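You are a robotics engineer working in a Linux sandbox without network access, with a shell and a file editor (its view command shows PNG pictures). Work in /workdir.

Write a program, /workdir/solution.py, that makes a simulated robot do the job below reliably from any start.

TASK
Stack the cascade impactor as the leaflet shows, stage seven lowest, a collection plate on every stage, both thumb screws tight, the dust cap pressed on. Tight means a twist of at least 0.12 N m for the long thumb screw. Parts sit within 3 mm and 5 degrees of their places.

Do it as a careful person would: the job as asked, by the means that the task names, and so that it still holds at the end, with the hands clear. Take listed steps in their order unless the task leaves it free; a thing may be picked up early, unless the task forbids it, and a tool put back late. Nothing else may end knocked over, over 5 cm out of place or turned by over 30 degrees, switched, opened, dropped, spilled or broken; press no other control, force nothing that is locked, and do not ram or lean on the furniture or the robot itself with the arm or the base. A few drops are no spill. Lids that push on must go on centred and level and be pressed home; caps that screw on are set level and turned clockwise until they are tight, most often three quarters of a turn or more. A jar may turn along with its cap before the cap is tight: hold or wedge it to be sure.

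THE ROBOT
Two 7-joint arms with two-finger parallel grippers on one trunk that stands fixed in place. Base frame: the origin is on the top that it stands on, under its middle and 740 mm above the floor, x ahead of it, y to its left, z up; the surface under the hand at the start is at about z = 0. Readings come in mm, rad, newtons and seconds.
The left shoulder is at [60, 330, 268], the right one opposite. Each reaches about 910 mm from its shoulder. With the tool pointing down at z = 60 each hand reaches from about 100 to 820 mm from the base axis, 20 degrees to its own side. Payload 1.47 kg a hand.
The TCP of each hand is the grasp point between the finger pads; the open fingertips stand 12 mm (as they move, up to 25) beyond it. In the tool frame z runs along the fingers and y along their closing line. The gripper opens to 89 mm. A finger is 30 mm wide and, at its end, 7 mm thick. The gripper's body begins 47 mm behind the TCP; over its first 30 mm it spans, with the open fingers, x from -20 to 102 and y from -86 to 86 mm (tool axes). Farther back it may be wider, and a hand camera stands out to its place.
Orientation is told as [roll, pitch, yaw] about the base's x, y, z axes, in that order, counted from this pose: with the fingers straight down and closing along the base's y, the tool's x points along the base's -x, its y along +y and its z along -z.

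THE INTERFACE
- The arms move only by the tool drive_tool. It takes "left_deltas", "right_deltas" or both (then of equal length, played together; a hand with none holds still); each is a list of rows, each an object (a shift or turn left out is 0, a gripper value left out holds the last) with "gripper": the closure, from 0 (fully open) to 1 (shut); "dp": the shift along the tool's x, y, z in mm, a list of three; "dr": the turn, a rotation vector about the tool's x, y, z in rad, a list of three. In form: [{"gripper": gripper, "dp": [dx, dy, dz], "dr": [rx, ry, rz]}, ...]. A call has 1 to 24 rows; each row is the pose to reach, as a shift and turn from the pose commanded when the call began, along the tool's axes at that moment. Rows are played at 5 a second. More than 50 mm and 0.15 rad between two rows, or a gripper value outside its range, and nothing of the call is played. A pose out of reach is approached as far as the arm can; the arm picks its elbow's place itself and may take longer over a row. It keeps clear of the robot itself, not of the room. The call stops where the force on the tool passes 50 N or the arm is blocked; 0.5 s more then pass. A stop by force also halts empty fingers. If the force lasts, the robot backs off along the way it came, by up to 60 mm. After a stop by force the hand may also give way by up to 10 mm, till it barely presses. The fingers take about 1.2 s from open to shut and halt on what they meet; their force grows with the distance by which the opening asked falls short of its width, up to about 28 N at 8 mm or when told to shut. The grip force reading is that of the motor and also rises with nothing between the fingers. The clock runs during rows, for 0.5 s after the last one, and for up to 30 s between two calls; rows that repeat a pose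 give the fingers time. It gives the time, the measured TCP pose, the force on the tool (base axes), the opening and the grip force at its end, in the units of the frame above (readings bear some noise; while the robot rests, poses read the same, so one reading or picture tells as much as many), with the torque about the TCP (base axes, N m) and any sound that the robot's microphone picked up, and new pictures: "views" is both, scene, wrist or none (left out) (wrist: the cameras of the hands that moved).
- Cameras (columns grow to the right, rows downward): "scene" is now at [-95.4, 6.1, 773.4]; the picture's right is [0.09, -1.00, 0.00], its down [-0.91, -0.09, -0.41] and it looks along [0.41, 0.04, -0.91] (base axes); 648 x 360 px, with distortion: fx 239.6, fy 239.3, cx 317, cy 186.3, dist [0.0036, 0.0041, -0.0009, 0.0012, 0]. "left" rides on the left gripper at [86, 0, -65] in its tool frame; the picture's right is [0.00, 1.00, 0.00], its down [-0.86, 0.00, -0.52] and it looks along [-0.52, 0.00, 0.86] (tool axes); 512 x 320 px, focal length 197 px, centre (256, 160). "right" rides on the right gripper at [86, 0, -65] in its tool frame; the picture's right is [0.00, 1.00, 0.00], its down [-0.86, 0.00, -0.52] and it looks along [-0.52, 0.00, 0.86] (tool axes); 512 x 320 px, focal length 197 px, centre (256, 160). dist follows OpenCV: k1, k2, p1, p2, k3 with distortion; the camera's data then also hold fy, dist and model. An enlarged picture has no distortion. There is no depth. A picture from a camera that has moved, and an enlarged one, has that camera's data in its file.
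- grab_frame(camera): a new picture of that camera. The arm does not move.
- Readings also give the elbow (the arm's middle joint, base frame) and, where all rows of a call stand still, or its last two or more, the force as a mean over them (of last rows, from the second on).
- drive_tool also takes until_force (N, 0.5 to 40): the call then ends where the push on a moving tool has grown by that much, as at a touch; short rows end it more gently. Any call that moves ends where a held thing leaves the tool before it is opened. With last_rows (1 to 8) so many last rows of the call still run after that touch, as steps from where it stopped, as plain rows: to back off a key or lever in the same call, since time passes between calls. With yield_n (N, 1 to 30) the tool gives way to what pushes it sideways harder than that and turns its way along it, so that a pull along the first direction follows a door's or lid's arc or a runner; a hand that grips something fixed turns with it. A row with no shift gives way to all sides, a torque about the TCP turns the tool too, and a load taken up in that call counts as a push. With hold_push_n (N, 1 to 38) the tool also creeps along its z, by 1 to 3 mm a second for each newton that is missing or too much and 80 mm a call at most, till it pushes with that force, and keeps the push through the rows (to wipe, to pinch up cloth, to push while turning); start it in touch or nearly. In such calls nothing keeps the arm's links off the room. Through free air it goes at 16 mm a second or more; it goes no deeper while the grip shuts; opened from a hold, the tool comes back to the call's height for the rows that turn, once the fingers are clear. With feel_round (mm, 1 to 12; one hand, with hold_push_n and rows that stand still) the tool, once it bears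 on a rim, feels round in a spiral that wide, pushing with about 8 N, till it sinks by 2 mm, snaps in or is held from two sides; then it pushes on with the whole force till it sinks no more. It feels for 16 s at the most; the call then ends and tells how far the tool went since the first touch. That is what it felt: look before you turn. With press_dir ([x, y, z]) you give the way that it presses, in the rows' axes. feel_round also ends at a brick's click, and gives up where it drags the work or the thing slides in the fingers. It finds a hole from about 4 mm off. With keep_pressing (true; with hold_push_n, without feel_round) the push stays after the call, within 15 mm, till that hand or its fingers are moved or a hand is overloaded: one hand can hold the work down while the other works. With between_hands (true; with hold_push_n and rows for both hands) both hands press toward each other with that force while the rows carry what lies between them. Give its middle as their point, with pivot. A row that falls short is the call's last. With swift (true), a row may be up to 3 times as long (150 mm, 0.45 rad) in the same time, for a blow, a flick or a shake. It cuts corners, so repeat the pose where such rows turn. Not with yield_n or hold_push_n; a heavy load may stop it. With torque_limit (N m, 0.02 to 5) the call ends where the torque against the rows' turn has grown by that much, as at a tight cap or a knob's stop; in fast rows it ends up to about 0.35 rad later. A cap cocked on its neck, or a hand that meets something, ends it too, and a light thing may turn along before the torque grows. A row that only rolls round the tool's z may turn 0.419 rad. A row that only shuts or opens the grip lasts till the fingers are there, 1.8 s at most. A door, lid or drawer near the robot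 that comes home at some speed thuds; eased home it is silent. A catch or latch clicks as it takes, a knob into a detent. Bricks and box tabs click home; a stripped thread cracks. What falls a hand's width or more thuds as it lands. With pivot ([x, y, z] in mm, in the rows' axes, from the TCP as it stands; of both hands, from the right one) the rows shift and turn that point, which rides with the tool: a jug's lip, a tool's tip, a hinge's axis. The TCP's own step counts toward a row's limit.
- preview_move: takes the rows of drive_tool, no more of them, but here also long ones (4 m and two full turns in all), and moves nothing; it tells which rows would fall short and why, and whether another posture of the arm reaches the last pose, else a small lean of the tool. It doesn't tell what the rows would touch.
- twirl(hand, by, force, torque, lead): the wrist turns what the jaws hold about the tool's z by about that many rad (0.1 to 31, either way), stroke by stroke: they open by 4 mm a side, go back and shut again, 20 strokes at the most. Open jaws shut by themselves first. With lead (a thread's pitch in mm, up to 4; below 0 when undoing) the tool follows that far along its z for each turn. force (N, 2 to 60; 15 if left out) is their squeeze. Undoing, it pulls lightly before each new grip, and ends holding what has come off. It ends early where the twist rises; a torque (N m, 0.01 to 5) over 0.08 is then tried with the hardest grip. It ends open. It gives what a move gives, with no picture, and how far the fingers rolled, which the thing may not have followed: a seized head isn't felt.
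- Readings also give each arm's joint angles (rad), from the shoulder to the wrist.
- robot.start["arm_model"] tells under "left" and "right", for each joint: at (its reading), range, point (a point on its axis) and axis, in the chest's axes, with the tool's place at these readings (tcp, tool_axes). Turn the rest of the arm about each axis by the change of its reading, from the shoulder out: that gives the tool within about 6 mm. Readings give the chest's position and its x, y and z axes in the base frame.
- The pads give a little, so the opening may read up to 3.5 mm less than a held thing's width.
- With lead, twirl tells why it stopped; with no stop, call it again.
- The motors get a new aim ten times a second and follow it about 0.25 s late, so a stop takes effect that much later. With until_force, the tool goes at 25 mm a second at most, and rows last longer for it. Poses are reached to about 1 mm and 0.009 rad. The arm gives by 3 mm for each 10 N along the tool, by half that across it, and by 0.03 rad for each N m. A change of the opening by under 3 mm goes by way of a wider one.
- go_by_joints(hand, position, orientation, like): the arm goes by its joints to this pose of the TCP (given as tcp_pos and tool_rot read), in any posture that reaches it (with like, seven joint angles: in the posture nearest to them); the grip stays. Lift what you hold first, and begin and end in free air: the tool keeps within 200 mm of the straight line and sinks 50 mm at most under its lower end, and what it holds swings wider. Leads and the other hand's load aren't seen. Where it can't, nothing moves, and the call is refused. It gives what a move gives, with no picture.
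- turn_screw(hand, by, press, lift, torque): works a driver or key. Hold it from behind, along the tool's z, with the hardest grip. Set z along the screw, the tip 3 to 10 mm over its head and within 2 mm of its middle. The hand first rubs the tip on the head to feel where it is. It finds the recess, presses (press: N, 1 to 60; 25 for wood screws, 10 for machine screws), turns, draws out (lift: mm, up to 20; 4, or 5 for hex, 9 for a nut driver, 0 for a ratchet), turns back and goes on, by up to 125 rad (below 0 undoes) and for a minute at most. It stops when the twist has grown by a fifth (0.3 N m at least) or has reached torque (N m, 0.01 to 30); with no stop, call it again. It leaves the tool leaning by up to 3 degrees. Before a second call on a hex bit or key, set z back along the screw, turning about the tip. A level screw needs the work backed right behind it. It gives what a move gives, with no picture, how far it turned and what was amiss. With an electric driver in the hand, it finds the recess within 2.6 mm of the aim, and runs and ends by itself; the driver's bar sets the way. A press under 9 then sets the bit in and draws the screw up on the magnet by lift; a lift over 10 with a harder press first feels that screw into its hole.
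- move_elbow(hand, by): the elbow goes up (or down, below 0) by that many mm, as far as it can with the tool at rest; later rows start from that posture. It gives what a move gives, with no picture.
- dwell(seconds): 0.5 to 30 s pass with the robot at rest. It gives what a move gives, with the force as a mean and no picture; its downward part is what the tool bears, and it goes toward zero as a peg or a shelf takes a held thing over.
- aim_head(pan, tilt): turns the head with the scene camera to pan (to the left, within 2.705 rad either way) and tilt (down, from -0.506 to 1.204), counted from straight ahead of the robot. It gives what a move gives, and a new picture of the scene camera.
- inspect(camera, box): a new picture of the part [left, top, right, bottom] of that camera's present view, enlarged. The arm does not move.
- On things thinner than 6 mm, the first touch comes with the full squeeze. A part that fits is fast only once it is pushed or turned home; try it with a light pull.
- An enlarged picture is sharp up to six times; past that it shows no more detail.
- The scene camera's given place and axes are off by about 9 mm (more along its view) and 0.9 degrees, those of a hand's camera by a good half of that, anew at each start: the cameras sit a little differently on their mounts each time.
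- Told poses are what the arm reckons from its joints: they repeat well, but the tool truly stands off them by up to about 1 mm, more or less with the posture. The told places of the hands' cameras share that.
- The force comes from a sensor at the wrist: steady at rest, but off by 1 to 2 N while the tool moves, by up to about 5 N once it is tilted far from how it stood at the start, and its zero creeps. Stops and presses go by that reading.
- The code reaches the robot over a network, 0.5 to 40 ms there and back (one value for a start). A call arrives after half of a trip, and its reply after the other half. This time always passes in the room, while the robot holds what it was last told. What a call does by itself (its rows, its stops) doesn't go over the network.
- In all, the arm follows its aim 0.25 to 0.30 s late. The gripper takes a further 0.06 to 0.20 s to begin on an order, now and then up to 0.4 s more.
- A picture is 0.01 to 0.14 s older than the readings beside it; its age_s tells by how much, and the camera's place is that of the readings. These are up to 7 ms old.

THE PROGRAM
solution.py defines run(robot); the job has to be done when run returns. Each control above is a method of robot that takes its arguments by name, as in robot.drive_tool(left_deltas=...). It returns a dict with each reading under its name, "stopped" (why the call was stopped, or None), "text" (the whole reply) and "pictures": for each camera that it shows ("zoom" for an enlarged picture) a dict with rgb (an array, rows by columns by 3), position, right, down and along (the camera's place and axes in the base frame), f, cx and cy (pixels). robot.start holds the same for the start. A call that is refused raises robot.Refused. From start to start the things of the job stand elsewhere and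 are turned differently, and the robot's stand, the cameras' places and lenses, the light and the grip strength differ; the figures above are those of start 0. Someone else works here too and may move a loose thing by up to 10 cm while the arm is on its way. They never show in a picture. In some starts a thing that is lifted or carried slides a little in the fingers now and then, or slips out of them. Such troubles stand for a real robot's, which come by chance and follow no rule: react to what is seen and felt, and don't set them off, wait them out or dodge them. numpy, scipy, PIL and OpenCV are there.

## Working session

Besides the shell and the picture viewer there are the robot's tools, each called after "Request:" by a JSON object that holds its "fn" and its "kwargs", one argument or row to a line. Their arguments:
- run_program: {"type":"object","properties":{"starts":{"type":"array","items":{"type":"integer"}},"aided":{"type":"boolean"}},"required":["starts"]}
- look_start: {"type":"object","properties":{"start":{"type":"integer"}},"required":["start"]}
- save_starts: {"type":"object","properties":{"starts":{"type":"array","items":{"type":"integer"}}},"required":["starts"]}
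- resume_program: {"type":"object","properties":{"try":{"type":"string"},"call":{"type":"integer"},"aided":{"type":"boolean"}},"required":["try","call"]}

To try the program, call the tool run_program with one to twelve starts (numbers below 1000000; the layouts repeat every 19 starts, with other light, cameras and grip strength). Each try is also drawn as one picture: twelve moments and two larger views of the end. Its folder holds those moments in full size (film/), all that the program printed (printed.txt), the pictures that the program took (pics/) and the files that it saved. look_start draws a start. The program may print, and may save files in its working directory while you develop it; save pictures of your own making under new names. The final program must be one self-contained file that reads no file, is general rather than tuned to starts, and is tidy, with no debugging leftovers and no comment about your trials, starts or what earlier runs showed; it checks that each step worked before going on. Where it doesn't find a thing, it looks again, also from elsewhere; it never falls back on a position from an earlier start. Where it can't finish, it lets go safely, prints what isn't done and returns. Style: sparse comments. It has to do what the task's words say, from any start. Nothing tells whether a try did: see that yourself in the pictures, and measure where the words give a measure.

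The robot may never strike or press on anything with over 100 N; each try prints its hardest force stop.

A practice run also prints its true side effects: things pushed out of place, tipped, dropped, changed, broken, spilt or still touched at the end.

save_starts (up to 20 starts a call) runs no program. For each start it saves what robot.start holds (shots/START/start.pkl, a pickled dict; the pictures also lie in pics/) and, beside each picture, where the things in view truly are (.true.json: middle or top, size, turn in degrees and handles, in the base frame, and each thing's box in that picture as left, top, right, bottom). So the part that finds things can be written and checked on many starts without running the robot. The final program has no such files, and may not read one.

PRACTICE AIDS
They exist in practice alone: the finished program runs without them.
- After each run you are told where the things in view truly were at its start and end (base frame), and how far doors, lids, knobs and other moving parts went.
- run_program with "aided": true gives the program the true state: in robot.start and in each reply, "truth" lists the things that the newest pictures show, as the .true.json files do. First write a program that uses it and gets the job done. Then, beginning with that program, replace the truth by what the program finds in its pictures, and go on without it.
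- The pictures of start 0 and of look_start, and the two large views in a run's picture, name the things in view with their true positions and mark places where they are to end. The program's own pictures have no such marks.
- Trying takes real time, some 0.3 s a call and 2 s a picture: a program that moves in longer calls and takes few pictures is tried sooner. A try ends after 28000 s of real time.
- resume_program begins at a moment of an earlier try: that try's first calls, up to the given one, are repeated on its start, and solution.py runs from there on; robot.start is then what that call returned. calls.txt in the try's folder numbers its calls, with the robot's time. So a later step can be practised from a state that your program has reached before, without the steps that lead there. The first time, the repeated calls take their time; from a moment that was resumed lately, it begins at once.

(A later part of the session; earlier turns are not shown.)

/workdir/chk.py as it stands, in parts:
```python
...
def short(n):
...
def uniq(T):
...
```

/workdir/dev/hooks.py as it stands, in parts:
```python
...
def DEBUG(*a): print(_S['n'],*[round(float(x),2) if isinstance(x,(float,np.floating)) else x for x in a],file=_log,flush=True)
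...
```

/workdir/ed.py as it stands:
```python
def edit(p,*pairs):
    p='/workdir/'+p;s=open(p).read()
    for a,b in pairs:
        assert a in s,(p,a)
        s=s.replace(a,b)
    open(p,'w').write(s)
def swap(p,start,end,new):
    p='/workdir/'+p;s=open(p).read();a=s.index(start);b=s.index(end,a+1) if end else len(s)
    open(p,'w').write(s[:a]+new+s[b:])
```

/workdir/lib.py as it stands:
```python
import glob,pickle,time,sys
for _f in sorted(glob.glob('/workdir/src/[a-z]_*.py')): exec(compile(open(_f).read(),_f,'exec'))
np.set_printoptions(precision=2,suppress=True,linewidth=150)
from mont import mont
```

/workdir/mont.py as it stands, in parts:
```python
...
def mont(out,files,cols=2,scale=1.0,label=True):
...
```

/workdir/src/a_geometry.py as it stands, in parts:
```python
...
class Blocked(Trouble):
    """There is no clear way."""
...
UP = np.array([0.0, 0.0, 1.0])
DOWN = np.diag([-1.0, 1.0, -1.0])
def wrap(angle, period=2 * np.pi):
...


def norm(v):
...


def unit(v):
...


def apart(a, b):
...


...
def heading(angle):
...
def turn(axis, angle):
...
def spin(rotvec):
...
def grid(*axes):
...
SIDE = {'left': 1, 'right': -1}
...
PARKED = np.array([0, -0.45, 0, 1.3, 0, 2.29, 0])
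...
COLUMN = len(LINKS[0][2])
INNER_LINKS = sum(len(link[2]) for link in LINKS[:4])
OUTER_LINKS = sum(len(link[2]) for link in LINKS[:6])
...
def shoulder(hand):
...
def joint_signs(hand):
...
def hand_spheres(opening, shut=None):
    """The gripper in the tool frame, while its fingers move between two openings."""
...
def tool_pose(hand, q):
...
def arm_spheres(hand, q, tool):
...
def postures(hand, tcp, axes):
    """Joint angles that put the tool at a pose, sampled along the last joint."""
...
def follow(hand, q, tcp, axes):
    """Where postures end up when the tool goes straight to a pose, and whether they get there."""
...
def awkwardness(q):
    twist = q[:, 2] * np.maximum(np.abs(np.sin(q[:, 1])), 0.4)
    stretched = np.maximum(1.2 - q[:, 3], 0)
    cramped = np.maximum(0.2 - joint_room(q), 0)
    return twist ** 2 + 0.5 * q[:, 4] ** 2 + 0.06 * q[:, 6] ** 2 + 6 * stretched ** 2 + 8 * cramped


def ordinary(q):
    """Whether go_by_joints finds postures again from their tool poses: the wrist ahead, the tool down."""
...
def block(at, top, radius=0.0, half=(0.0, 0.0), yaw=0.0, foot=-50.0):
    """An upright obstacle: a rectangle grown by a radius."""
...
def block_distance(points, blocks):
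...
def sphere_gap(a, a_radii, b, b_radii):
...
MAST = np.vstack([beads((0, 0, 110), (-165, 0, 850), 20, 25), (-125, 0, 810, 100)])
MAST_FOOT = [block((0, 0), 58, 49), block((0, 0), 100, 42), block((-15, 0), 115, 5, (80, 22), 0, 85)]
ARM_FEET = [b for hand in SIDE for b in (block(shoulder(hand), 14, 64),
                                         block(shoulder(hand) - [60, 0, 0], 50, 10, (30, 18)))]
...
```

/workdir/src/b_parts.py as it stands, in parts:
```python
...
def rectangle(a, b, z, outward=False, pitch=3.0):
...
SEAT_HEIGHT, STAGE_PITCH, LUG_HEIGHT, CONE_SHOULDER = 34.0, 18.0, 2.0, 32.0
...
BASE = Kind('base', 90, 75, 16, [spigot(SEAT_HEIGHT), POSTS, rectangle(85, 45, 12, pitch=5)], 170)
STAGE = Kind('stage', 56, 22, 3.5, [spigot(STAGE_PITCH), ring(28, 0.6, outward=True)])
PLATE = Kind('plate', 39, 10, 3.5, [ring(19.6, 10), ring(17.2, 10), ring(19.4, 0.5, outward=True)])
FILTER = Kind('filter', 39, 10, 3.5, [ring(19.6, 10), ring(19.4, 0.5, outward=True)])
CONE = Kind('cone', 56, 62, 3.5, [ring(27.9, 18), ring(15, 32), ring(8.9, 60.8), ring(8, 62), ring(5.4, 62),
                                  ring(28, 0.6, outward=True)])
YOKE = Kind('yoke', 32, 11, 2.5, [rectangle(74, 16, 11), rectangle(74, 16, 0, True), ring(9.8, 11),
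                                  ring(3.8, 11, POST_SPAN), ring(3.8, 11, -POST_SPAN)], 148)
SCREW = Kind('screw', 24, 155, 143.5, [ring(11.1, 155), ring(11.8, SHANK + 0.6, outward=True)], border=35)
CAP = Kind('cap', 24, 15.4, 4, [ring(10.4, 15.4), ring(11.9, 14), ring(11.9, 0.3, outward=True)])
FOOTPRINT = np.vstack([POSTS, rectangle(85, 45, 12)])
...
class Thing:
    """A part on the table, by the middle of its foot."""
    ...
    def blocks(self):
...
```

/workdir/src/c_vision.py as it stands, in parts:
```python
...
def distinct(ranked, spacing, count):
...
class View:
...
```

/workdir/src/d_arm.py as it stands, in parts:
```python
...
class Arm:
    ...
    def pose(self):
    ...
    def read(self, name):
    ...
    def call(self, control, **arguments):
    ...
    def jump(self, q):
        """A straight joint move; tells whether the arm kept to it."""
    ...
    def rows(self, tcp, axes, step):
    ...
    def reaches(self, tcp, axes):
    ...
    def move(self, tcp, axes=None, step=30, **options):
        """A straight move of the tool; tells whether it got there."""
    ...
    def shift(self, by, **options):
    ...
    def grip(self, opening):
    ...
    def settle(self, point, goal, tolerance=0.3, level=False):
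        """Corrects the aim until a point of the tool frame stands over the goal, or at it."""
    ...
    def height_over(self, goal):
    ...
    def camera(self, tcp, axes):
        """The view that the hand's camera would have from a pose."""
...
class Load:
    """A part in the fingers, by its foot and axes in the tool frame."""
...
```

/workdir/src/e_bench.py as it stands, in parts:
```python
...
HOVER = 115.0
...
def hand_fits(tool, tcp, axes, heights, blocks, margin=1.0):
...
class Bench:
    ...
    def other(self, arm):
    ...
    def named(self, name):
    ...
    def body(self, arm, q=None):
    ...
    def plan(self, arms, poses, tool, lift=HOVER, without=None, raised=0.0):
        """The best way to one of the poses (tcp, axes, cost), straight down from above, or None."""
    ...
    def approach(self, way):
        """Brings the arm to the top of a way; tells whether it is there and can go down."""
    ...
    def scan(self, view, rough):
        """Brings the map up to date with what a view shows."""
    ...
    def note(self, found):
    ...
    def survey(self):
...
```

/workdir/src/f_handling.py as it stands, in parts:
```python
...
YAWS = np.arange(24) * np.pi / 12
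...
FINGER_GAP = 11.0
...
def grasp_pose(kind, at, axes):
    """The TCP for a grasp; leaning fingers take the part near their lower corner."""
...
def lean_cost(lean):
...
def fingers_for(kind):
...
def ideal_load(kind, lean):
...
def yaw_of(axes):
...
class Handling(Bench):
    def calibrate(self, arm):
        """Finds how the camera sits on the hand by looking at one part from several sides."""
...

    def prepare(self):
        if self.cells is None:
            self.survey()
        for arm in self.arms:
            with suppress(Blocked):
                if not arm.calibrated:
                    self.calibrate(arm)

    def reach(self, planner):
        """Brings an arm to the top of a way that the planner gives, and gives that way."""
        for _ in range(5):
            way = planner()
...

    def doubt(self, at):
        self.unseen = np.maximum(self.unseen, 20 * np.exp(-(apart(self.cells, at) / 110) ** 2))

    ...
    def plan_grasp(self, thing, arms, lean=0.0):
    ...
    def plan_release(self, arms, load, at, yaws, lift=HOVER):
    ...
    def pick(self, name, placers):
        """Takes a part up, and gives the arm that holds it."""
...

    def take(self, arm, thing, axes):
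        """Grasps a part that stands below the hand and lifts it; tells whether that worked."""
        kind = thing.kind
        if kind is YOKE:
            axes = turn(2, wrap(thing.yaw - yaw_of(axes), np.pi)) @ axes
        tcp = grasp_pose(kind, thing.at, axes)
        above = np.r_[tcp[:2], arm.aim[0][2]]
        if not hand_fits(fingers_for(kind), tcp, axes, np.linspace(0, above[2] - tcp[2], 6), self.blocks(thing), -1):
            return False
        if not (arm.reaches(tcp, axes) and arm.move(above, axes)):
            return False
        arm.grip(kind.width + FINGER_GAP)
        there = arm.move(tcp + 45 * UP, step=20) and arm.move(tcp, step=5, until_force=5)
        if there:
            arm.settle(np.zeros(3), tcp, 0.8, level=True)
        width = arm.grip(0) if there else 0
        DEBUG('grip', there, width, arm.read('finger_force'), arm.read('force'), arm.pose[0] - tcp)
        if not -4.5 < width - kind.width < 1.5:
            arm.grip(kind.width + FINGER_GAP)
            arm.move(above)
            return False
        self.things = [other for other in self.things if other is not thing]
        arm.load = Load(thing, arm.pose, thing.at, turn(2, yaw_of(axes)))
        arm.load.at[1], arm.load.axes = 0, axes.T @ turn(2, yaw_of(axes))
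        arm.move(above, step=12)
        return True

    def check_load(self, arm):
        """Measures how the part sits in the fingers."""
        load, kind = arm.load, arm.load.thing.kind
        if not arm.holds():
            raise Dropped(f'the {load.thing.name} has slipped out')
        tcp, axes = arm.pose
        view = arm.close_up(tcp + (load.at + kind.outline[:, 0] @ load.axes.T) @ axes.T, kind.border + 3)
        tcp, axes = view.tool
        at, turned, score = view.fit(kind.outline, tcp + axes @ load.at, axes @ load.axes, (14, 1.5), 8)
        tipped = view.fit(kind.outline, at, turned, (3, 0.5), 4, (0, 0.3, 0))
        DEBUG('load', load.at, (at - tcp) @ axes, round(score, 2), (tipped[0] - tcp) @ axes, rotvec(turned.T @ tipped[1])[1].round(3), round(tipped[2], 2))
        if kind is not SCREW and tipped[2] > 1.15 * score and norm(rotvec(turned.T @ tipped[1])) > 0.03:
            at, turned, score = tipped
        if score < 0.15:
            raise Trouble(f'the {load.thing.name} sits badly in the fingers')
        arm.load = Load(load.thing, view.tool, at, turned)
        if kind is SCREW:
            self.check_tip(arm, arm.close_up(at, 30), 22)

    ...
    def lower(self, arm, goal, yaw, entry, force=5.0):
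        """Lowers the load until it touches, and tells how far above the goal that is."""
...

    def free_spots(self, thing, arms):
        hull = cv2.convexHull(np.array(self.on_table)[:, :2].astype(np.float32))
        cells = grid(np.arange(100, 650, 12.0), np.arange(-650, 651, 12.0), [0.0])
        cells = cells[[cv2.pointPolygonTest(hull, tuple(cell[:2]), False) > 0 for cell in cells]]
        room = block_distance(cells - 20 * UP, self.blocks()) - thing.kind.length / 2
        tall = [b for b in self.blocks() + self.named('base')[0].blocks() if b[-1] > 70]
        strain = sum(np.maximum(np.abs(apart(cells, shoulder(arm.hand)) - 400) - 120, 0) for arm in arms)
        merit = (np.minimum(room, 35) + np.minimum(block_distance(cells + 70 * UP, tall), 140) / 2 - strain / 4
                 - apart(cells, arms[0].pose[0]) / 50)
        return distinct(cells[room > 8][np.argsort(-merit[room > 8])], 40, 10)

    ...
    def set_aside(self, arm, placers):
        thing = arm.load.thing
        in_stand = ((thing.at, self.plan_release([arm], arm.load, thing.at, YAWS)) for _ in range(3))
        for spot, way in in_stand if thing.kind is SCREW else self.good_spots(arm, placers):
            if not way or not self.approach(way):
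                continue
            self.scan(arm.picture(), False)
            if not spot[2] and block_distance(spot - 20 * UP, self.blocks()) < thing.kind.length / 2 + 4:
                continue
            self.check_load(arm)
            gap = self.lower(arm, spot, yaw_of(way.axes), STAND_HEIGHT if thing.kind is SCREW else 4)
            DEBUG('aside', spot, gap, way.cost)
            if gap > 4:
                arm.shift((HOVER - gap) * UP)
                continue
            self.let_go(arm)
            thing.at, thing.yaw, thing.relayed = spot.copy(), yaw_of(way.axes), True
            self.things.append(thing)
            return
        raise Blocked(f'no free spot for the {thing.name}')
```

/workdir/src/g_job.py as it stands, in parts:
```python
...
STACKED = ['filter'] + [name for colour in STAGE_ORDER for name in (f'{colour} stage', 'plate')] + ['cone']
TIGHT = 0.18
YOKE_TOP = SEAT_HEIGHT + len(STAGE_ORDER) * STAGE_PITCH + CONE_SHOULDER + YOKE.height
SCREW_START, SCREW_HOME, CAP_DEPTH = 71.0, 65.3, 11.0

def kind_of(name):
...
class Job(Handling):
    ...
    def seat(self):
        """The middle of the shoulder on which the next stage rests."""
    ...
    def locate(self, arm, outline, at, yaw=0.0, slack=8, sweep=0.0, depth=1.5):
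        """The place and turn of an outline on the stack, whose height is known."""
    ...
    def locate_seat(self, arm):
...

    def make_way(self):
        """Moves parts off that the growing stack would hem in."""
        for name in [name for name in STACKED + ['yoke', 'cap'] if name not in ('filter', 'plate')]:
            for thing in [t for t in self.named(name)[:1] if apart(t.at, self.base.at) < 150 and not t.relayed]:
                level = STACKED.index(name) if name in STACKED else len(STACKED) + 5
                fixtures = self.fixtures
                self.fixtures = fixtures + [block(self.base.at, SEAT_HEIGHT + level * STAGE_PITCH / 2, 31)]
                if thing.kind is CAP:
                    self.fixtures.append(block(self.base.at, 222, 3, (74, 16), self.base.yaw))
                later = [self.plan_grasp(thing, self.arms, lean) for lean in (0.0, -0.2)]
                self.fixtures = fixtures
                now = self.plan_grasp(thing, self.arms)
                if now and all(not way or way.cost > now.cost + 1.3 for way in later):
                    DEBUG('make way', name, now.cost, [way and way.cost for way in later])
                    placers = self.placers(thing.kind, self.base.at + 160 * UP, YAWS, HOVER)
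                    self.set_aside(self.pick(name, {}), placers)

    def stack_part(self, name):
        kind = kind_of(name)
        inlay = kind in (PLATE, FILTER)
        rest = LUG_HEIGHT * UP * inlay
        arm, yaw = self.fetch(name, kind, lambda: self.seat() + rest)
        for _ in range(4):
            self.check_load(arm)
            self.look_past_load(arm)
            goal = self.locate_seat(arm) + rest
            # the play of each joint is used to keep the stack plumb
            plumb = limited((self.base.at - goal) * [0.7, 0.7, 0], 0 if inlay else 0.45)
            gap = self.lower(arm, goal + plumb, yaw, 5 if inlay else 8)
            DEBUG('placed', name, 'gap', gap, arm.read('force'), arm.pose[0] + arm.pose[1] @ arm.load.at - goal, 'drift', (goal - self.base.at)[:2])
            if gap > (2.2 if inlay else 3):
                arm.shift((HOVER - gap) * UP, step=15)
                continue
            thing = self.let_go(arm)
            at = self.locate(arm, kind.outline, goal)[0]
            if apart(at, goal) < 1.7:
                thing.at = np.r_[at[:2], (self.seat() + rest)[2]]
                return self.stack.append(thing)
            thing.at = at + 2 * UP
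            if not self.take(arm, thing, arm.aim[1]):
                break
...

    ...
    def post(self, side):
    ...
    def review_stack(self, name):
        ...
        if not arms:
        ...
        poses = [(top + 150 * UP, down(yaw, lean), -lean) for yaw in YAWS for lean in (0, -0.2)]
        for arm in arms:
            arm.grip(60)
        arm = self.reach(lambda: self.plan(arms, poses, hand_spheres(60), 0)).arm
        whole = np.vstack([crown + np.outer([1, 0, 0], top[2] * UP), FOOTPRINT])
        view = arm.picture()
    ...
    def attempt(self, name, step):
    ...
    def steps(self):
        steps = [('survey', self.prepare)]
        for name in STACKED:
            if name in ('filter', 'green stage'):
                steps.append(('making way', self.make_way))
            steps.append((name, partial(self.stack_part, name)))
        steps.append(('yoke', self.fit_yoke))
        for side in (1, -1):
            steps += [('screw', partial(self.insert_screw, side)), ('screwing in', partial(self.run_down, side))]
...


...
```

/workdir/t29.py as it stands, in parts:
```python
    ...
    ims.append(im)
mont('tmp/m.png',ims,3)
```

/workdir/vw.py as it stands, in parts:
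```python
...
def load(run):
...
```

```bash
cd /workdir && cat > sim.py <<'EOF'
"""Kinematic stand-in for the robot with perfect perception: checks flow and planning."""
import lib,traceback
from chk import *
from multiprocessing import Pool
M=pickle.load(open('tmp/maps.pkl','rb'))
KINDS={k.name:k for k in (BASE,STAGE,PLATE,FILTER,CONE,YOKE,SCREW,CAP)}
OUT=[];VERB='-v' in sys.argv
def dbg(*a):
    if VERB and a[0] not in('load','locate','grip','tip','yoke','hole',None): print('  ',*a)
    if a[0]=='seen' and (float(a[5][5:])>1.2): OUT.append('g%s'%a[5][5:-1])
    if a[0]=='over': OUT.append(a[1][0]+('(%.2f)'%a[2] if abs(a[2])>.05 else '')+(a[3][5:-1] if float(a[3][5:])>1.2 else ''))
    if a[0]=='aside': OUT.append('relay')
    if a[0] in('FAILED WAY','TROUBLE','make way'): OUT.append('<%s %s %s>'%(a[0],a[1],str(a[2])[:40] if a[0]=='TROUBLE' else ''))
    if a[0]=='roll range' and a[1][1]-a[1][0]<5.5: OUT.append('roll%.1f'%(a[1][1]-a[1][0]))
lib.DEBUG=dbg;lib._state=lambda j:None;lib.print=lambda *a:None
def picture(self,box=None):
    v=self.camera(*self.pose);v.told=v;v.tool=self.pose;self.robot.pics+=1;return v
Arm.picture=picture
View.fit=lambda s,o,at,axes,*a,**k:(np.array(at,float),axes,.6)
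Bench.scan=lambda *a:None
Bench.mosaic=lambda s,v,*a:v
Job.review_stack=lambda *a:None
def ex(view,kind,at,across,depth=0,yaw=None):
    t=[t for t in J[0].things+J[0].stack if t.kind is kind and norm(t.at-at)<across]
    return Thing(kind,t[0].at,t[0].yaw,t[0].colour,.6) if t else None
lib.examine=ex;J=[None]
class Robot:
    class Refused(Exception): pass
    def __init__(s,start):
        s.start=start;s.q={h:np.array(start[h+'_joint angles']) for h in SIDE};s.w={h:89. for h in SIDE};s.calls=s.pics=0;s.tw=0
    def out(s,stopped=None,text=''):
        s.calls+=1;r=dict(stopped=stopped,text=text)
        for h,q in s.q.items():
            p,ax=tool_pose(h,q);r.update({h+'_joint angles':q,h+'_tcp_pos':p,h+'_tool_rot':Rotation.from_matrix(ax@DOWN).as_euler('xyz'),h+'_grip_width':s.w[h],h+'_force':[0,0,20],h+'_finger_force':28})
        return r
    def arm(s,h): return J[0].arms[h=='right']
    def meets(s,h,q):
        a=s.arm(h);c,r=arm_spheres(h,q,hand_spheres(s.w[h]));o=J[0].body(J[0].other(a))
        g=(sphere_gap(c[:,COLUMN:],r[COLUMN:],MAST[:,:3],MAST[:,3]).min()-12,sphere_gap(c[:,COLUMN:],r[COLUMN:],o[:,:3],o[:,3]).min()-20,sphere_gap(c[:,OUTER_LINKS:],r[OUTER_LINKS:],c[:,:INNER_LINKS],r[:INNER_LINKS]).min()-20)
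        if VERB and min(g)<0: print('meets',g)
        return min(g)<0
    def touch(s,h,q,what):
        j=J[0];c,r=arm_spheres(h,q,hand_spheres(s.w[h]));p=tool_pose(h,np.atleast_2d(q))[0]
        near=[t for t in j.things+j.stack if what=='d' and apart(t.at,p[-1])<22 and t.kind is not BASE]
        b=MAST_FOOT+ARM_FEET+j.fixtures+j.screw_stand+[b for t in j.things+j.stack if t not in near for b in t.blocks()]
        g=(block_distance(c[:,COLUMN:],b)-r[COLUMN:]).min()
        if g<-.5: OUT.append('<TOUCH %s %.0f>'%(what,g))
    def go_by_joints(s,hand,position,orientation,like):
        qq=np.linspace(s.q[hand],like,30)
        if J[0].things and (s.meets(hand,qq[3:]) or not ordinary(qq[-1])): raise s.Refused('no way')
        s.touch(hand,qq,'j');s.q[hand]=np.array(like);return s.out()
    def play(s,k,real):
        h='left' if 'left_deltas' in k else 'right';a=s.arm(h);p,ax=a.aim;q=s.q[h];rows=k[h+'_deltas'];j=J[0];stop=None
        if k.get('until_force') and real:
            step=norm(np.array(rows[0]['dp']));tot=norm(np.array(rows[-1]['dp']));f=sys._getframe()
            while f.f_code.co_name not in('lower','insert_screw','touch_top','attempt','one'): f=f.f_back
            n=f.f_code.co_name
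            if step<=1.01 and (ax@rows[0]['dp'])[2]<-.3 and n!='attempt':
                left={'lower':lambda:a.height_over(f.f_locals['goal']),'insert_screw':lambda:a.height_over(70.7*UP),'touch_top':lambda:p[2]-f.f_locals['tcp'][2]}[n]()
                if left<tot: rows=[{'dp':np.array(rows[-1]['dp'])*left/tot}];stop='touch'
        if len(rows)>6 and all('dp' in r and norm(np.array(r['dr']))<1e-3 for r in rows): rows=rows[::-4][::-1]
        for r in rows:
            if 'gripper' in r:
                w=89*(1-r['gripper']);t=[t for t in j.things+j.stack if t.kind is not BASE and norm(grasp_pose(t.kind,t.at,ax)-p)<4]
                s.w[h]=max(w,t[0].kind.width) if t else w
            if 'dp' in r or 'dr' in r:
                if 'dp' in r: qq,ok=follow(h,q[None],p+ax@r['dp'],ax@spin(r['dr']))
                else: qq=s.q[h][None]+np.eye(7)[6]*r['dr'][2]*joint_signs(h)[6];ok=[abs(qq[0,6])<3.05]
                if not ok[0] or s.meets(h,qq):
                    if real: s.q[h]=q;OUT.append('<SHORT %s>'%ok[0])
                    return s.out(None,'out of reach, would fall short')
                q=qq[0]
                if real: s.touch(h,q,'d')
        if real: s.q[h]=q
        return s.out(stop)
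    def drive_tool(s,**k): return s.play(k,True)
    def preview_move(s,**k): return s.play(k,False)
    def dwell(s,**k): return s.out()
    def twirl(s,hand,by,**k):
        s.tw+=by;s.q[hand]=s.q[hand]+np.eye(7)[6]*min(by,4)*joint_signs(hand)[6];s.w[hand]=32
        if s.tw>4: s.tw=0;return s.out('torque asked')
        return s.out()
def job(lay):
    r=Robot(pickle.load(open(f'shots/{lay%19}/start.pkl','rb')));j=J[0]=Job(r)
    for a in j.arms: a.jump(PARKED+np.eye(7)[0]*.5)
    things,j.fixtures,_=M[lay%19]
    L=pickle.load(open(glob.glob(f'runs/01[012]_start{57+lay%19}/log.pkl')[0],'rb'));T=uniq(L['T'])
    for k,at,yaw,c,s in things:
        if k not in('plate','filter'): j.note(Thing(KINDS[k],at,yaw,c,s))
    for t in T:
        n=short(t['name']);k=KINDS.get(n.split()[-1])
        if k: j.note(Thing(k,[*t['centre'][:2],8*(k is SCREW)],np.radians(t['yaw']),n.split()[0] if k is STAGE else None,1))
    j.on_table+=[t.at for t in j.things];j.cells=np.zeros((1,3));j.unseen=np.ones(1)
    return j
def one(lay):
    j=job(lay);t0=time.time();txt=[]
    try:
        for name,step in j.steps():
            OUT.clear()
            if VERB: print(name)
            try: j.attempt(name,step)
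            finally:
                if len(''.join(OUT))>1: txt.append(name[:3]+':'+','.join(OUT)[:170])
    except Trouble as e: txt.append('FAILED')
    except Exception: txt.append(traceback.format_exc()[-500:])
    print(lay,'%.0fs'%(time.time()-t0),j.call.__self__.robot.calls,j.call.__self__.robot.pics,' '.join(txt),flush=True);return None
if __name__=='__main__':
    L=[int(x) for x in sys.argv[1:] if x!='-v'] or sorted(M)
    with Pool(2) as p: p.map(one,L,1)
EOF
OMP_NUM_THREADS=1 timeout 550 python3 sim.py 2 8
```

```text
8 4s 45 16 fil:r(-0.20)2.1 ool', **{f'{self.hand}_deltas': rows}, **options)
  File "/workdir/src/d_arm.py", line 30, in call
    reply = getattr(self.robot, control)(**arguments)
  File "/workdir/sim.py", line 76, in drive_tool
    def drive_tool(s,**k): return s.play(k,True)
                                  ~~~~~~^^^^^^^^
  File "/workdir/sim.py", line 67, in play
    if 'dp' in r: qq,ok=follow(h,q[None],p+ax@r['dp'],ax@spin(r['dr']))
                                                              ~^^^^^^
KeyError: 'dr'

2 4s 37 16 ool', **{f'{self.hand}_deltas': rows}, **options)
  File "/workdir/src/d_arm.py", line 30, in call
    reply = getattr(self.robot, control)(**arguments)
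  File "/workdir/sim.py", line 76, in drive_tool
    def drive_tool(s,**k): return s.play(k,True)
                                  ~~~~~~^^^^^^^^
  File "/workdir/sim.py", line 67, in play
    if 'dp' in r: qq,ok=follow(h,q[None],p+ax@r['dp'],ax@spin(r['dr']))
                                                              ~^^^^^^
KeyError: 'dr'
```

```bash
cd /workdir && sed -i "s/\*left\/tot}\];stop/*left\/tot,'dr':[0,0,0]}];stop/" sim.py && OMP_NUM_THREADS=1 timeout 570 python3 sim.py 2 8 17 15
```

```text
2 33s 530 129 fil:relay,l pla:g1.7,l pla:g1.6,relay,l cap:g1.8,l
8 73s 820 163 fil:r(-0.20)2.1 bla:relay,r(-0.20)2.6 pla:relay,r(-0.40)1.9 pur:relay,r(-0.20)2.4 pla:relay,l(-0.40)1.9 blu:relay,l(-0.40)1.8 pla:relay,l(-0.40)1.7 gre:relay,l(-0.40)1.7 pla:g1.2,l(-0.40)1.6 yel:l(-0.40)1.5 pla:g1.3,l(-0.40)1.6 ora:relay,l(-0.40)1.5 pla:g1.6,l(-0.40)1.6 red:relay,l(-0.40)1.5 pla:g1.8,l(-0.40)1.6 con:l(-0.40)1.5 yok:relay,g2.4,l(0.75)3.1 scr:roll4.6 scr:l(-0.20)1.2 scr:roll0.5,<TROUBLE screwing in no room to turn the knob>,roll0.0,<TROUBLE screwing in no room to turn the knob>,<FAILED WAY right >,roll1.5 tig:roll1.3 tig:roll4.5 cap:l(-0.20)1.4
15 3s 22 12 fil:<TROUBLE filter no hand gets at the filter>,<TROUBLE filter no hand gets at the filter>,<TROUBLE filter no hand gets at the filter>,<TROUBLE filter no hand gets at the fi FAILED
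17 74s 242 65 fil:r1.6 bla:relay,r1.5 pla:r1.6 pur:g1.4,r1.5 pla:r1.7 blu:relay,r1.7 pla:r1.7 gre:r1.7 pla:r2.0 yel:<FAILED WAY left >,<FAILED WAY left >,<FAILED WAY left >,<FAILED WAY left >,<FAILED WAY left >,<FAILED WAY left >,<FAILED WAY left >,<FAILED WAY left >,<FAILED WAY left > FAILED
```

```bash
cd /workdir && cat > map.py <<'EOF'
from sim import *
def draw(j,S=.55):
    xs=np.arange(700,-300,-1/S);ys=np.arange(750,-750,-1/S);P=grid(xs,ys,[0.]).reshape(len(xs),len(ys),3)
    im=np.full((len(xs),len(ys),3),235,np.uint8)
    for z,c in((3,190),(15,160),(50,110),(100,60)): im[block_distance(P+z*UP,j.blocks())<0]=c
    for t in j.things: cv2.putText(im,t.name[:3],(int((750-t.at[1])*S)-12,int((700-t.at[0])*S)+3),0,.4,(0,0,255),1)
    return im
if __name__=='__main__':
    ims=[]
    for l in sys.argv[1:]:
        im=draw(job(int(l)));cv2.putText(im,l,(5,25),0,.8,(0,200,0),2);ims.append(im)
    mont('tmp/m.png',ims,2)
EOF
OMP_NUM_THREADS=1 python3 map.py 8 17 15 2
```

```text
(no output)
```

View /workdir/tmp/m.png

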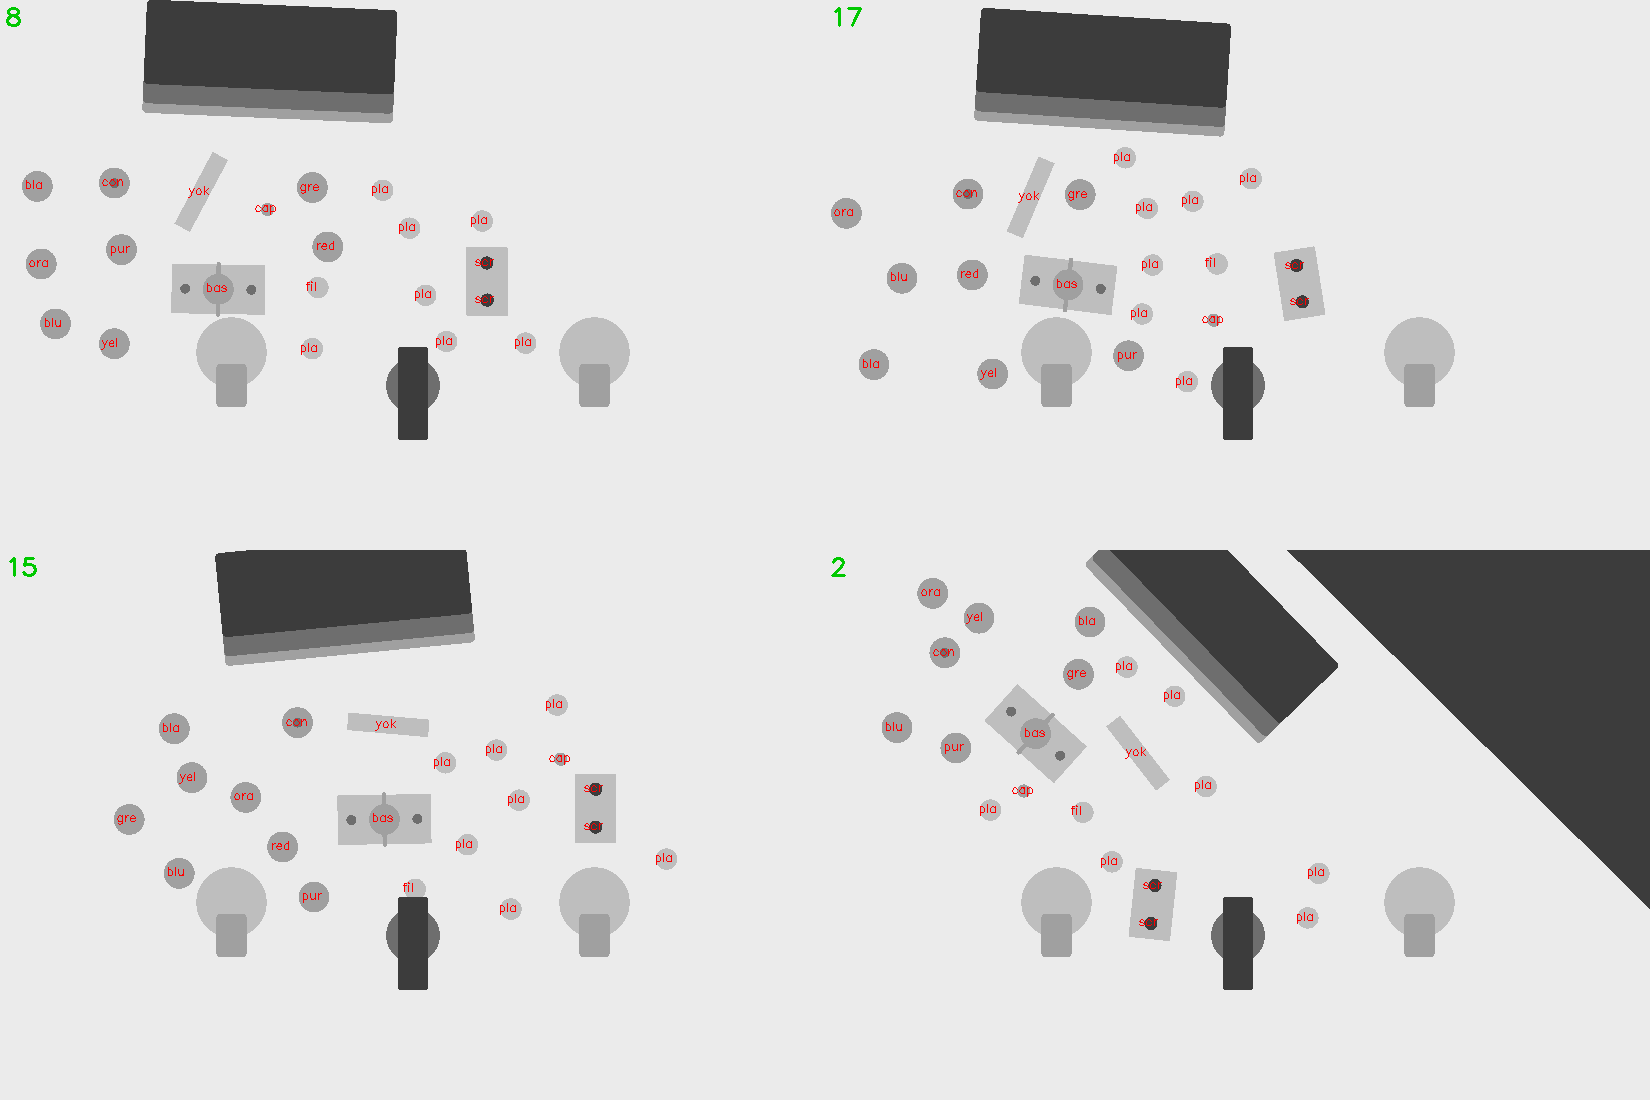

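```bash
cd /workdir && cat > t33.py <<'EOF'
import sim
from sim import *
j0=sim.job
def job2(l):
    j=j0(l);b=j.base;b.at=b.at+44*unit((b.at-shoulder('left'))*[1,1,0])
    for t in j.named('yellow stage'): t.at=t.at+[20,30,0]
    return j
sim.job=job2
with Pool(2) as p: p.map(one,[8,17],1)
EOF
OMP_NUM_THREADS=1 timeout 570 python3 t33.py; OMP_NUM_THREADS=1 timeout 450 python3 sim.py 0 1 3 4 5 6 7 9 10 11 12 14 16 18
```

```text
17 29s 585 133 bla:relay,r pur:g1.4,r blu:relay,r yel:g1.3,relay,r pla:l1.2 red:g1.6,l pla:<FAILED WAY right >,g2.7,l cap:g1.2,l
8 87s 826 177 fil:l(-0.40)1.6 bla:relay,r(0.25)1.5 pla:relay,l(-0.40)1.6 pur:relay,r(0.25)1.5 pla:relay,l(-0.40)1.6 blu:relay,l(-0.40)1.5 pla:<FAILED WAY left >,<FAILED WAY left >,<FAILED WAY left >,<FAILED WAY left >,relay,r(0.25)1.7 gre:relay,r(0.25)1.6 pla:r(-0.40)2.0 yel:relay,r(0.25)1.7 pla:g1.4,r(0.25)1.9 ora:relay,r(0.25)1.8 pla:g2.1,r(-0.40)2.1 red:relay,r(0.25)2.0 pla:g1.6,relay,r(-0.40)2.2 con:relay,r(-0.40)2.1 yok:relay,g1.2,r(-0.40)2.2 scr:roll5.4 tig:roll5.4 cap:relay,r(-0.40)2.3
0 32s 571 133 pla:g1.4,relay,r pla:g1.4,relay,r pla:g2.8,relay,r
1 33s 585 133 pla:g2.0,relay,l pla:g2.1,relay,l yok:g2.3,relay,r scr:g1.4,r scr:g1.5,r
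3 27s 548 129 bla:l1.2 pur:g1.3,relay,r blu:g1.4,relay,r yel:g1.4,r scr:g1.4,l
4 31s 548 129 fil:relay,l blu:g1.7,l pla:g1.9,relay,r yok:g2.1,r scr:g1.4,r(-0.40)1.6
5 22s 539 125 blu:g1.8,relay,r pla:g1.7,r pla:g1.8,l scr:g1.2,r(-0.40)1.4 scr:g1.3,r(-0.40)1.4
6 17s 559 137 pur:relay,r yel:relay,r ora:g1.3,relay,r red:g1.4,relay,r
7 1s 37 14 mak:<make way yoke >,<TROUBLE making way no free spot for the yoke>,<TROUBLE making way no free spot for the yoke>,<TROUBLE making way no free spot for the yoke>,<TROUBLE mak FAILED
10 38s 550 129 pla:<FAILED WAY left >,<FAILED WAY left >,<FAILED WAY left >,<FAILED WAY right >,g2.5,relay,l cap:g1.4,relay,l
9 40s 600 142 mak:<make way yoke >,g1.2,relay pur:g1.3,relay,r red:g1.2,relay,l pla:g2.5,relay,l scr:<FAILED WAY left >,<FAILED WAY left >,<FAILED WAY left >,<FAILED WAY left >,relay,r scr:g1.6,r(-0.40)1.6
11 25s 547 129 fil:g2.2,relay,r pla:g1.4,l yok:g2.4,relay,l cap:r1.3
12 27s 531 125 pur:g1.6,l pla:g1.5,relay,l
14 17s 545 133 fil:r1.3 bla:relay,r1.3 pla:r1.3 pur:r1.2 yel:relay,r ora:g1.2,relay,r
16 20s 523 125 pla:g1.5,relay,l
18 17s 544 133 bla:relay,r gre:relay,r pla:g1.5,relay,r
```

```bash
cd /workdir && python3 - <<'EOF'
from ed import *
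edit('src/a_geometry.py',('np.maximum(1.2 - q[:, 3], 0)','np.maximum(1.15 - q[:, 3], 0)'),('6 * stretched ** 2','4 * stretched ** 2'))
EOF
cat > t33.py <<'EOF'
from sim import *
j=job(8);b=j.base;at0=b.at.copy();print(at0)
for ang in [None,0,-.4,-.8,-1.2,.5]:
    b.at=at0+(0 if ang is None else 45*heading(np.array(ang,float)));s=''
    for z in (34,90,160):
        j.stack=[Thing(STAGE,b.at+h*UP) for h in np.arange(34,z-17,18)]
        for a in j.arms:
            w=j.plan_release([a],ideal_load(STAGE,0),b.at+z*UP,YAWS);s+=' %s%d:%s'%(a.hand[0],z,w and '%.1f'%w.cost)
            if w and ang==0 and a.hand=='left':
                c,r=arm_spheres('left',w.postures,w.tool);print(w.postures[0],sphere_gap(c[:,OUTER_LINKS:],r[OUTER_LINKS:],c[:,:INNER_LINKS],r[:INNER_LINKS]))
    for side in(1,-1):
        for a in j.arms:
            w=j.plan_grasp(Thing(SCREW,j.post(side)+66*UP),[a]);s+=' K%s:%s'%(a.hand[0],w and '%.1f'%w.cost)
    print(ang,s)
EOF
OMP_NUM_THREADS=1 python3 t33.py
```

```text
[175. 354.   0.]
None  l34:None r34:3.2 l90:None r90:None l160:None r160:None Kl:0.5 Kr:None Kl:None Kr:1.9
[ 0.34 -1.4  -0.59  3.13 -0.59  1.41  1.12] [56.2  57.06 59.45 71.06]
[-0.16 -1.27  0.01  2.96  0.01  1.45  0.1 ] [47.88 60.13 80.01 99.19]
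0  l34:None r34:1.5 l90:1.8 r90:None l160:0.8 r160:None Kl:0.3 Kr:None Kl:0.4 Kr:1.2
-0.4  l34:None r34:0.9 l90:None r90:1.3 l160:0.9 r160:None Kl:0.3 Kr:None Kl:0.4 Kr:0.8
-0.8  l34:None r34:0.8 l90:None r90:0.9 l160:0.9 r160:None Kl:0.4 Kr:None Kl:0.4 Kr:0.8
-1.2  l34:None r34:1.1 l90:None r90:1.2 l160:1.4 r160:2.1 Kl:0.6 Kr:None Kl:0.5 Kr:0.9
0.5  l34:None r34:None l90:None r90:None l160:0.8 r160:None Kl:0.3 Kr:None Kl:0.4 Kr:None
```

```bash
cd /workdir && python3 - <<'EOF'
from ed import *
P='src/f_handling.py'
swap(P,'    def take(','    def check_load(','''    def grasp(self, arm, thing, axes):
        """Shuts the fingers on a part that stands below the hand; goes back up if that does not work."""
        kind = thing.kind
        tcp = grasp_pose(kind, thing.at, axes)
        above = np.r_[tcp[:2], arm.aim[0][2]]
        if not hand_fits(fingers_for(kind), tcp, axes, np.linspace(0, above[2] - tcp[2], 6), self.blocks(thing), -1):
            return False
        if not (arm.reaches(tcp, axes) and arm.move(above, axes)):
            return False
        arm.grip(kind.width + FINGER_GAP)
        there = arm.move(tcp + 45 * UP, step=20) and arm.move(tcp, step=5, until_force=5)
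        if there:
            arm.settle(np.zeros(3), tcp, 0.8, level=True)
        width = arm.grip(0) if there else 0
        DEBUG('grip', there, width, arm.read('finger_force'), arm.read('force'), arm.pose[0] - tcp)
        if -4.5 < width - kind.width < 1.5:
            return True
        arm.grip(kind.width + FINGER_GAP)
        arm.move(above)
        return False

    def take(self, arm, thing, axes):
        """Grasps a part and lifts it; tells whether that worked."""
        if thing.kind is YOKE:
            axes = turn(2, wrap(thing.yaw - yaw_of(axes), np.pi)) @ axes
        height = arm.aim[0][2]
        if not self.grasp(arm, thing, axes):
            return False
        self.things = [other for other in self.things if other is not thing]
        arm.load = Load(thing, arm.pose, thing.at, turn(2, yaw_of(axes)))
        arm.load.at[1], arm.load.axes = 0, axes.T @ turn(2, yaw_of(axes))
        arm.shift((height - arm.aim[0][2]) * UP, step=12)
        return True

''')
swap(P,'    def free_spots(','            self.check_load(arm)\n            gap = self.lower(arm, spot','''    def room(self, kind, spots, yaws):
        """The gap round a part that is set down at each of these spots with each of these turns."""
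        along = np.unique(np.linspace(-0.55, 0.55, 5) * (kind.length - kind.width))
        points = spots[..., None, None, :] + heading(yaws)[:, None] * along[:, None] - 20 * UP
        return block_distance(points, self.blocks()).min(-1) - kind.width / 2

    def free_spots(self, kind, arms):
        hull = cv2.convexHull(np.array(self.on_table)[:, :2].astype(np.float32))
        cells = grid(np.arange(100, 650, 12.0), np.arange(-650, 651, 12.0), [0.0])
        cells = cells[[cv2.pointPolygonTest(hull, tuple(cell[:2]), False) > 0 for cell in cells]]
        cells = cells[apart(cells, self.named('base')[0].at) > 120]
        room = self.room(kind, cells, YAWS[:12 if kind is YOKE else 1]).max(1)
        from_tall = block_distance(cells + 70 * UP, [b for b in self.blocks() if b[-1] > 70])
        strain = sum(np.maximum(np.abs(apart(cells, shoulder(arm.hand)) - 400) - 120, 0) for arm in arms)
        merit = np.minimum(room, 35) + np.minimum(from_tall, 140) / 2 - strain / 4 - apart(cells, arms[0].pose[0]) / 50
        return distinct(cells[room > 10][np.argsort(-merit[room > 10])], 40, 10)

    def plan_put_down(self, arm, spot):
        kind = arm.load.thing.kind
        yaws = YAWS + wrap(arm.load.thing.yaw, YAWS[1])
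        return self.plan_release([arm], arm.load, spot, yaws if kind is SCREW else yaws[self.room(kind, spot, yaws) > 8])

    def good_spots(self, arm, placers):
        """Spots for the load, first those from which one of these grasps takes it on easily."""
        thing, grasps, spare = arm.load.thing, list(placers.items())[:3], []
        for spot in self.free_spots(thing.kind, [arm] + [taker for (taker, _), _ in grasps[:1]]):
            way = self.plan_put_down(arm, spot)
            if way:
                there = Thing(thing.kind, spot, yaw_of(way.axes))
                onward = [(self.plan_grasp(there, [taker], lean), extra - lean_cost(lean))
                          for (taker, lean), extra in grasps]
                cost = min((grasp.cost + extra if grasp else np.inf for grasp, extra in onward), default=0)
                cost += way.cost - lean_cost(arm.load.lean)
                if cost < 1.5:
                    yield spot
                else:
                    spare.append((cost, spot))
        yield from (spot for _, spot in sorted(spare, key=lambda entry: entry[0])[:4])
        yield thing.at * [1, 1, 0]

    def set_aside(self, arm, placers):
        thing = arm.load.thing
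        for spot in [thing.at] * 3 if thing.kind is SCREW else self.good_spots(arm, placers):
            way = self.plan_put_down(arm, spot)
            if not way or not self.approach(way):
                continue
            self.scan(arm.picture(), False)
            if thing.kind is not SCREW and self.room(thing.kind, spot, np.array([yaw_of(way.axes)])) < 4:
                continue
''')
P='src/g_job.py'
swap(P,'    def make_way(','    def stack_part(','''    def site_cost(self, at):
        """How hard it is to work on a stack at this place."""
        base, here = self.base, self.base.at
        base.at = at
        ways = [self.plan_release(self.arms, ideal_load(STAGE, 0), at + z * UP, YAWS[::2]) for z in (34, 90, 125, 160)]
        ways += [self.plan_grasp(Thing(SCREW, self.post(side) + SCREW_HOME * UP), self.arms) for side in (1, -1)]
        base.at = here
        return np.mean([min(way.cost, 3) if way else 3 for way in ways])

    def ease_base(self):
        """Slides the base a little way off an arm's column, where it stands too near to be worked on."""
        if self.base.relayed or min(apart(self.base.at, shoulder(hand)) for hand in SIDE) > 150:
            return

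        def planner():
            ways = [self.plan_grasp(Thing(STAGE, self.seat() - STAGE_PITCH * UP), self.arms, lean)
                    for leans in LEANS for lean in leans]
            return min(filter(None, ways), key=lambda way: way.cost, default=None)

        for _ in range(3):
            way = self.reach(planner, STAGE.width + FINGER_GAP)
            arm = way.arm
            self.scan(arm.picture(), False)
            self.locate_seat(arm)
            base, boss = self.base, Thing(STAGE, self.seat() - STAGE_PITCH * UP)
            rim = base.at + rectangle(85, 45, 5)[:, 0] @ turn(2, base.yaw).T
            tcp, blocks = grasp_pose(STAGE, boss.at, way.axes), self.blocks(base)
            shifts = [by for by in BASE_SHIFT * heading(YAWS) if block_distance(rim + by, blocks).min() > 8
                      and hand_fits(way.tool, tcp + by, way.axes, np.linspace(0, HOVER, 6), blocks, 4)]
            by = min([np.zeros(3)] + shifts, key=lambda shift: self.site_cost(base.at + shift))
            DEBUG('ease', base.at, by, arm.hand, way.cost, way.axes[2, 0])
            if not by.any():
                return
            if arm.reaches(tcp + by, way.axes) and self.grasp(arm, boss, way.axes):
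                base.relayed, start = True, arm.pose[0]
                arm.shift(by, step=3, until_force=25)
                base.at = base.at + (arm.pose[0] - start) * [1, 1, 0]
                arm.grip(STAGE.width + FINGER_GAP)
                arm.shift(HOVER * UP, step=15)
                self.locate_seat(arm)
                base.yaw = self.locate(arm, FOOTPRINT, base.at, base.yaw, 3, 0.3)[1]
                return
            self.failed_ways.append(way)

    def make_way(self):
        """Moves parts off that the growing stack would hem in."""
        for level, name in enumerate(STACKED + ['cone', 'cone', 'cone', 'cone', 'yoke', 'cap']):
            things = [t for t in self.named(name) if apart(t.at, self.base.at) < 150 and not t.relayed]
            if not things or name == 'plate' or level <= len(self.stack):
                continue
            thing, fixtures = things[0], self.fixtures
            self.fixtures = fixtures + [block(self.base.at, SEAT_HEIGHT + level * STAGE_PITCH / 2, 31)]
            if thing.kind is CAP:
                self.fixtures.append(block(self.base.at, 222, 3, (74, 16), self.base.yaw))
            later = [self.plan_grasp(thing, self.arms, lean) for lean in (0.0, -0.2)]
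            self.fixtures = fixtures
            now = self.plan_grasp(thing, self.arms)
            hemmed_in = now and all(not way or way.cost > now.cost + 1.3 for way in later)
            if hemmed_in and len(self.free_spots(thing.kind, [now.arm])) > 2:
                DEBUG('make way', name, now.cost, [way and way.cost for way in later])
                placers = self.placers(thing.kind, self.base.at + 160 * UP, YAWS, HOVER)
                self.set_aside(self.pick(name, {}), placers)

''')
edit(P,("""        for level, name in enumerate(STACKED + ['cone', 'cone', 'cone', 'cone', 'yoke', 'cap']):
            things = [t for t in self.named(name) if apart(t.at, self.base.at) < 150 and not t.relayed]
            if not things or name == 'plate' or level <= len(self.stack):
                continue
            thing, fixtures = things[0], self.fixtures
            self.fixtures = fixtures + [block(self.base.at, SEAT_HEIGHT + level * STAGE_PITCH / 2, 31)]
            if thing.kind is CAP:
                self.fixtures.append(block(self.base.at, 222, 3, (74, 16), self.base.yaw))
""","""        for level, name in enumerate(STACKED + ['yoke', 'cap']):
            things = [t for t in self.named(name) if apart(t.at, self.base.at) < 150 and not t.relayed]
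            if not things or name == 'plate' or level <= len(self.stack):
                continue
            thing, fixtures = things[0], self.fixtures
            height = SEAT_HEIGHT + level * STAGE_PITCH / 2 if name in STACKED else YOKE_TOP + 20
            self.fixtures = fixtures + [block(self.base.at, height, 31)]
            if thing.kind is CAP:
                self.fixtures.append(block(self.base.at, height, 3, (74, 16), self.base.yaw))
"""),
("""        kind = kind_of(name)
        inlay = kind in (PLATE, FILTER)
""","""        kind = kind_of(name)
        if kind is STAGE:
            self.make_way()
        inlay = kind in (PLATE, FILTER)
"""),
("""        steps = [('survey', self.prepare)]
        for name in STACKED:
            if name in ('filter', 'green stage'):
                steps.append(('making way', self.make_way))
            steps.append((name, partial(self.stack_part, name)))
        steps.append(('yoke', self.fit_yoke))
""","""        steps = [('survey', self.prepare)] + [(name, partial(self.stack_part, name)) for name in STACKED]
        steps.append(('yoke', self.fit_yoke))
"""),
("TIGHT = 0.18\n","TIGHT = 0.18\nBASE_SHIFT = 43.0\n"),
("""        for arm in self.arms:
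            arm.grip(SCREW.width + FINGER_GAP)
        way = self.reach(lambda: self.plan_grasp(screw, self.arms))
""","""        way = self.reach(lambda: self.plan_grasp(screw, self.arms), SCREW.width + FINGER_GAP)
"""),
("""        for arm in self.arms:
            arm.grip(50)
        arm = self.reach(lambda: self.plan_grasp(cap, self.arms)).arm
""","""        arm = self.reach(lambda: self.plan_grasp(cap, self.arms), 50).arm
"""),
("""        for arm in arms:
            arm.grip(60)
        arm = self.reach(lambda: self.plan(arms, poses, hand_spheres(60), 0)).arm
""","""        arm = self.reach(lambda: self.plan(arms, poses, hand_spheres(60), 0), 60).arm
"""),
("""    def make_way(self):""","""    def prepare(self):
        if self.cells is None:
            self.survey()
        for arm in self.arms:
            with suppress(Blocked):
                if not arm.calibrated:
                    self.calibrate(arm)
        with suppress(Blocked):
            self.ease_base()

    def make_way(self):"""))
P='src/f_handling.py'
swap(P,'    def prepare(','    def doubt(','''    def reach(self, planner, opening):
        """Brings an empty hand to the top of a way that the planner gives, and gives that way."""
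        for way in filter(None, (planner() for _ in range(5))):
            if not way.arm.calibrated:
                self.calibrate(way.arm)
            elif way.arm.grip(opening) and self.approach(way):
                return way
        raise Blocked('no hand gets there')

''')
edit('src/e_bench.py',('''            with suppress(Blocked):
                if by_way_of_park:''','''            with suppress(Blocked):
                if by_way_of_park:'''))
edit('sim.py',("'make way')","'make way','ease')"),("def ex(view","""_b=Blocked.__init__
def bi(s,m): _b(s,m);VERB and print('    blocked:',m)
Blocked.__init__=bi
def ex(view"""),("t=[t for t in j.things+j.stack if t.kind is not BASE and norm(","t=[t for t in j.things+j.stack+[Thing(STAGE,b.at+16*UP) for b in j.named('base')] if t.kind is not BASE and norm("))
EOF
OMP_NUM_THREADS=1 timeout 550 python3 sim.py 8 17 7; OMP_NUM_THREADS=1 timeout 250 python3 sim.py 10 -v | grep -B3 "FAILED WAY" | cut -c1-200 | head -30
```

```text
17 33s 598 137 sur:<ease [183. 309.   0.] >,<TOUCH d -7>,<TOUCH d -14>,<TOUCH d -18>,<TOUCH d -13> bla:relay,r pur:g1.4,r blu:relay,r yel:g1.9,relay,r red:g1.6,l pla:<FAILED WAY right >,g2.7,l cap:g1.2,l
7 28s 545 129 bla:<make way yoke >,relay,l cap:g3.0,relay,l
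8 65s 648 145 sur:<ease [175. 354.   0.] >,<TOUCH d -3>,<TOUCH d -9>,<TOUCH d -10>,<TOUCH d -3> bla:relay,r pur:relay,r blu:relay,r pla:r1.3 pla:<FAILED WAY left >,<FAILED WAY left >,<FAILED WAY left >,l4.0 yel:relay,<FAILED WAY right >,<FAILED WAY right >,<FAILED WAY right >,<FAILED WAY right >,relay,l(-0.20)2.9 pla:l(-0.20)2.8 ora:l(-0.20)2.8 pla:g1.6,l(-0.40)2.8 red:l(-0.20)2.7 pla:g1.8,l(-0.20)2.7 con:l(-0.20)2.6 yok:l3.7 tig:roll5.4 tig:roll5.1 cap:l3.1
plate
    blocked: no clear way for the left arm
    blocked: no clear way for the left arm
   FAILED WAY left [-138.     59.     27.49] [ 2.32 -0.33 -0.11  2.64 -0.05  0.83 -0.9 ] 1.4938587227087305
    blocked: no clear way for the left arm
    blocked: no clear way for the left arm
   FAILED WAY left [-138.     59.     27.49] [ 1.79 -0.36  0.42  2.64  0.19  0.85 -2.4 ] 2.418352821419175
    blocked: no clear way for the left arm
    blocked: no clear way for the left arm
   FAILED WAY left [-138.     57.18   29.96] [ 1.69 -0.56  0.64  2.8   0.28  0.63  0.5 ] 2.1491692468044676
    blocked: no clear way for the right arm
    blocked: no clear way for the right arm
   FAILED WAY right [-132.75   68.09   29.91] [ 1.24  0.51  0.62  1.79  0.24  1.46 -2.4 ] 2.423989151431593
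--
   cap 0.016360752426180625 [ 0.  0. 20.]
pressing the cap
   pressed 0.009199026846687275 [ 0.  0. 20.]
10 44s 549 129 pla:<FAILED WAY left >,<FAILED WAY left >,<FAILED WAY left >,<FAILED WAY right >,g2.5,relay,l cap:g1.4,relay,l
```

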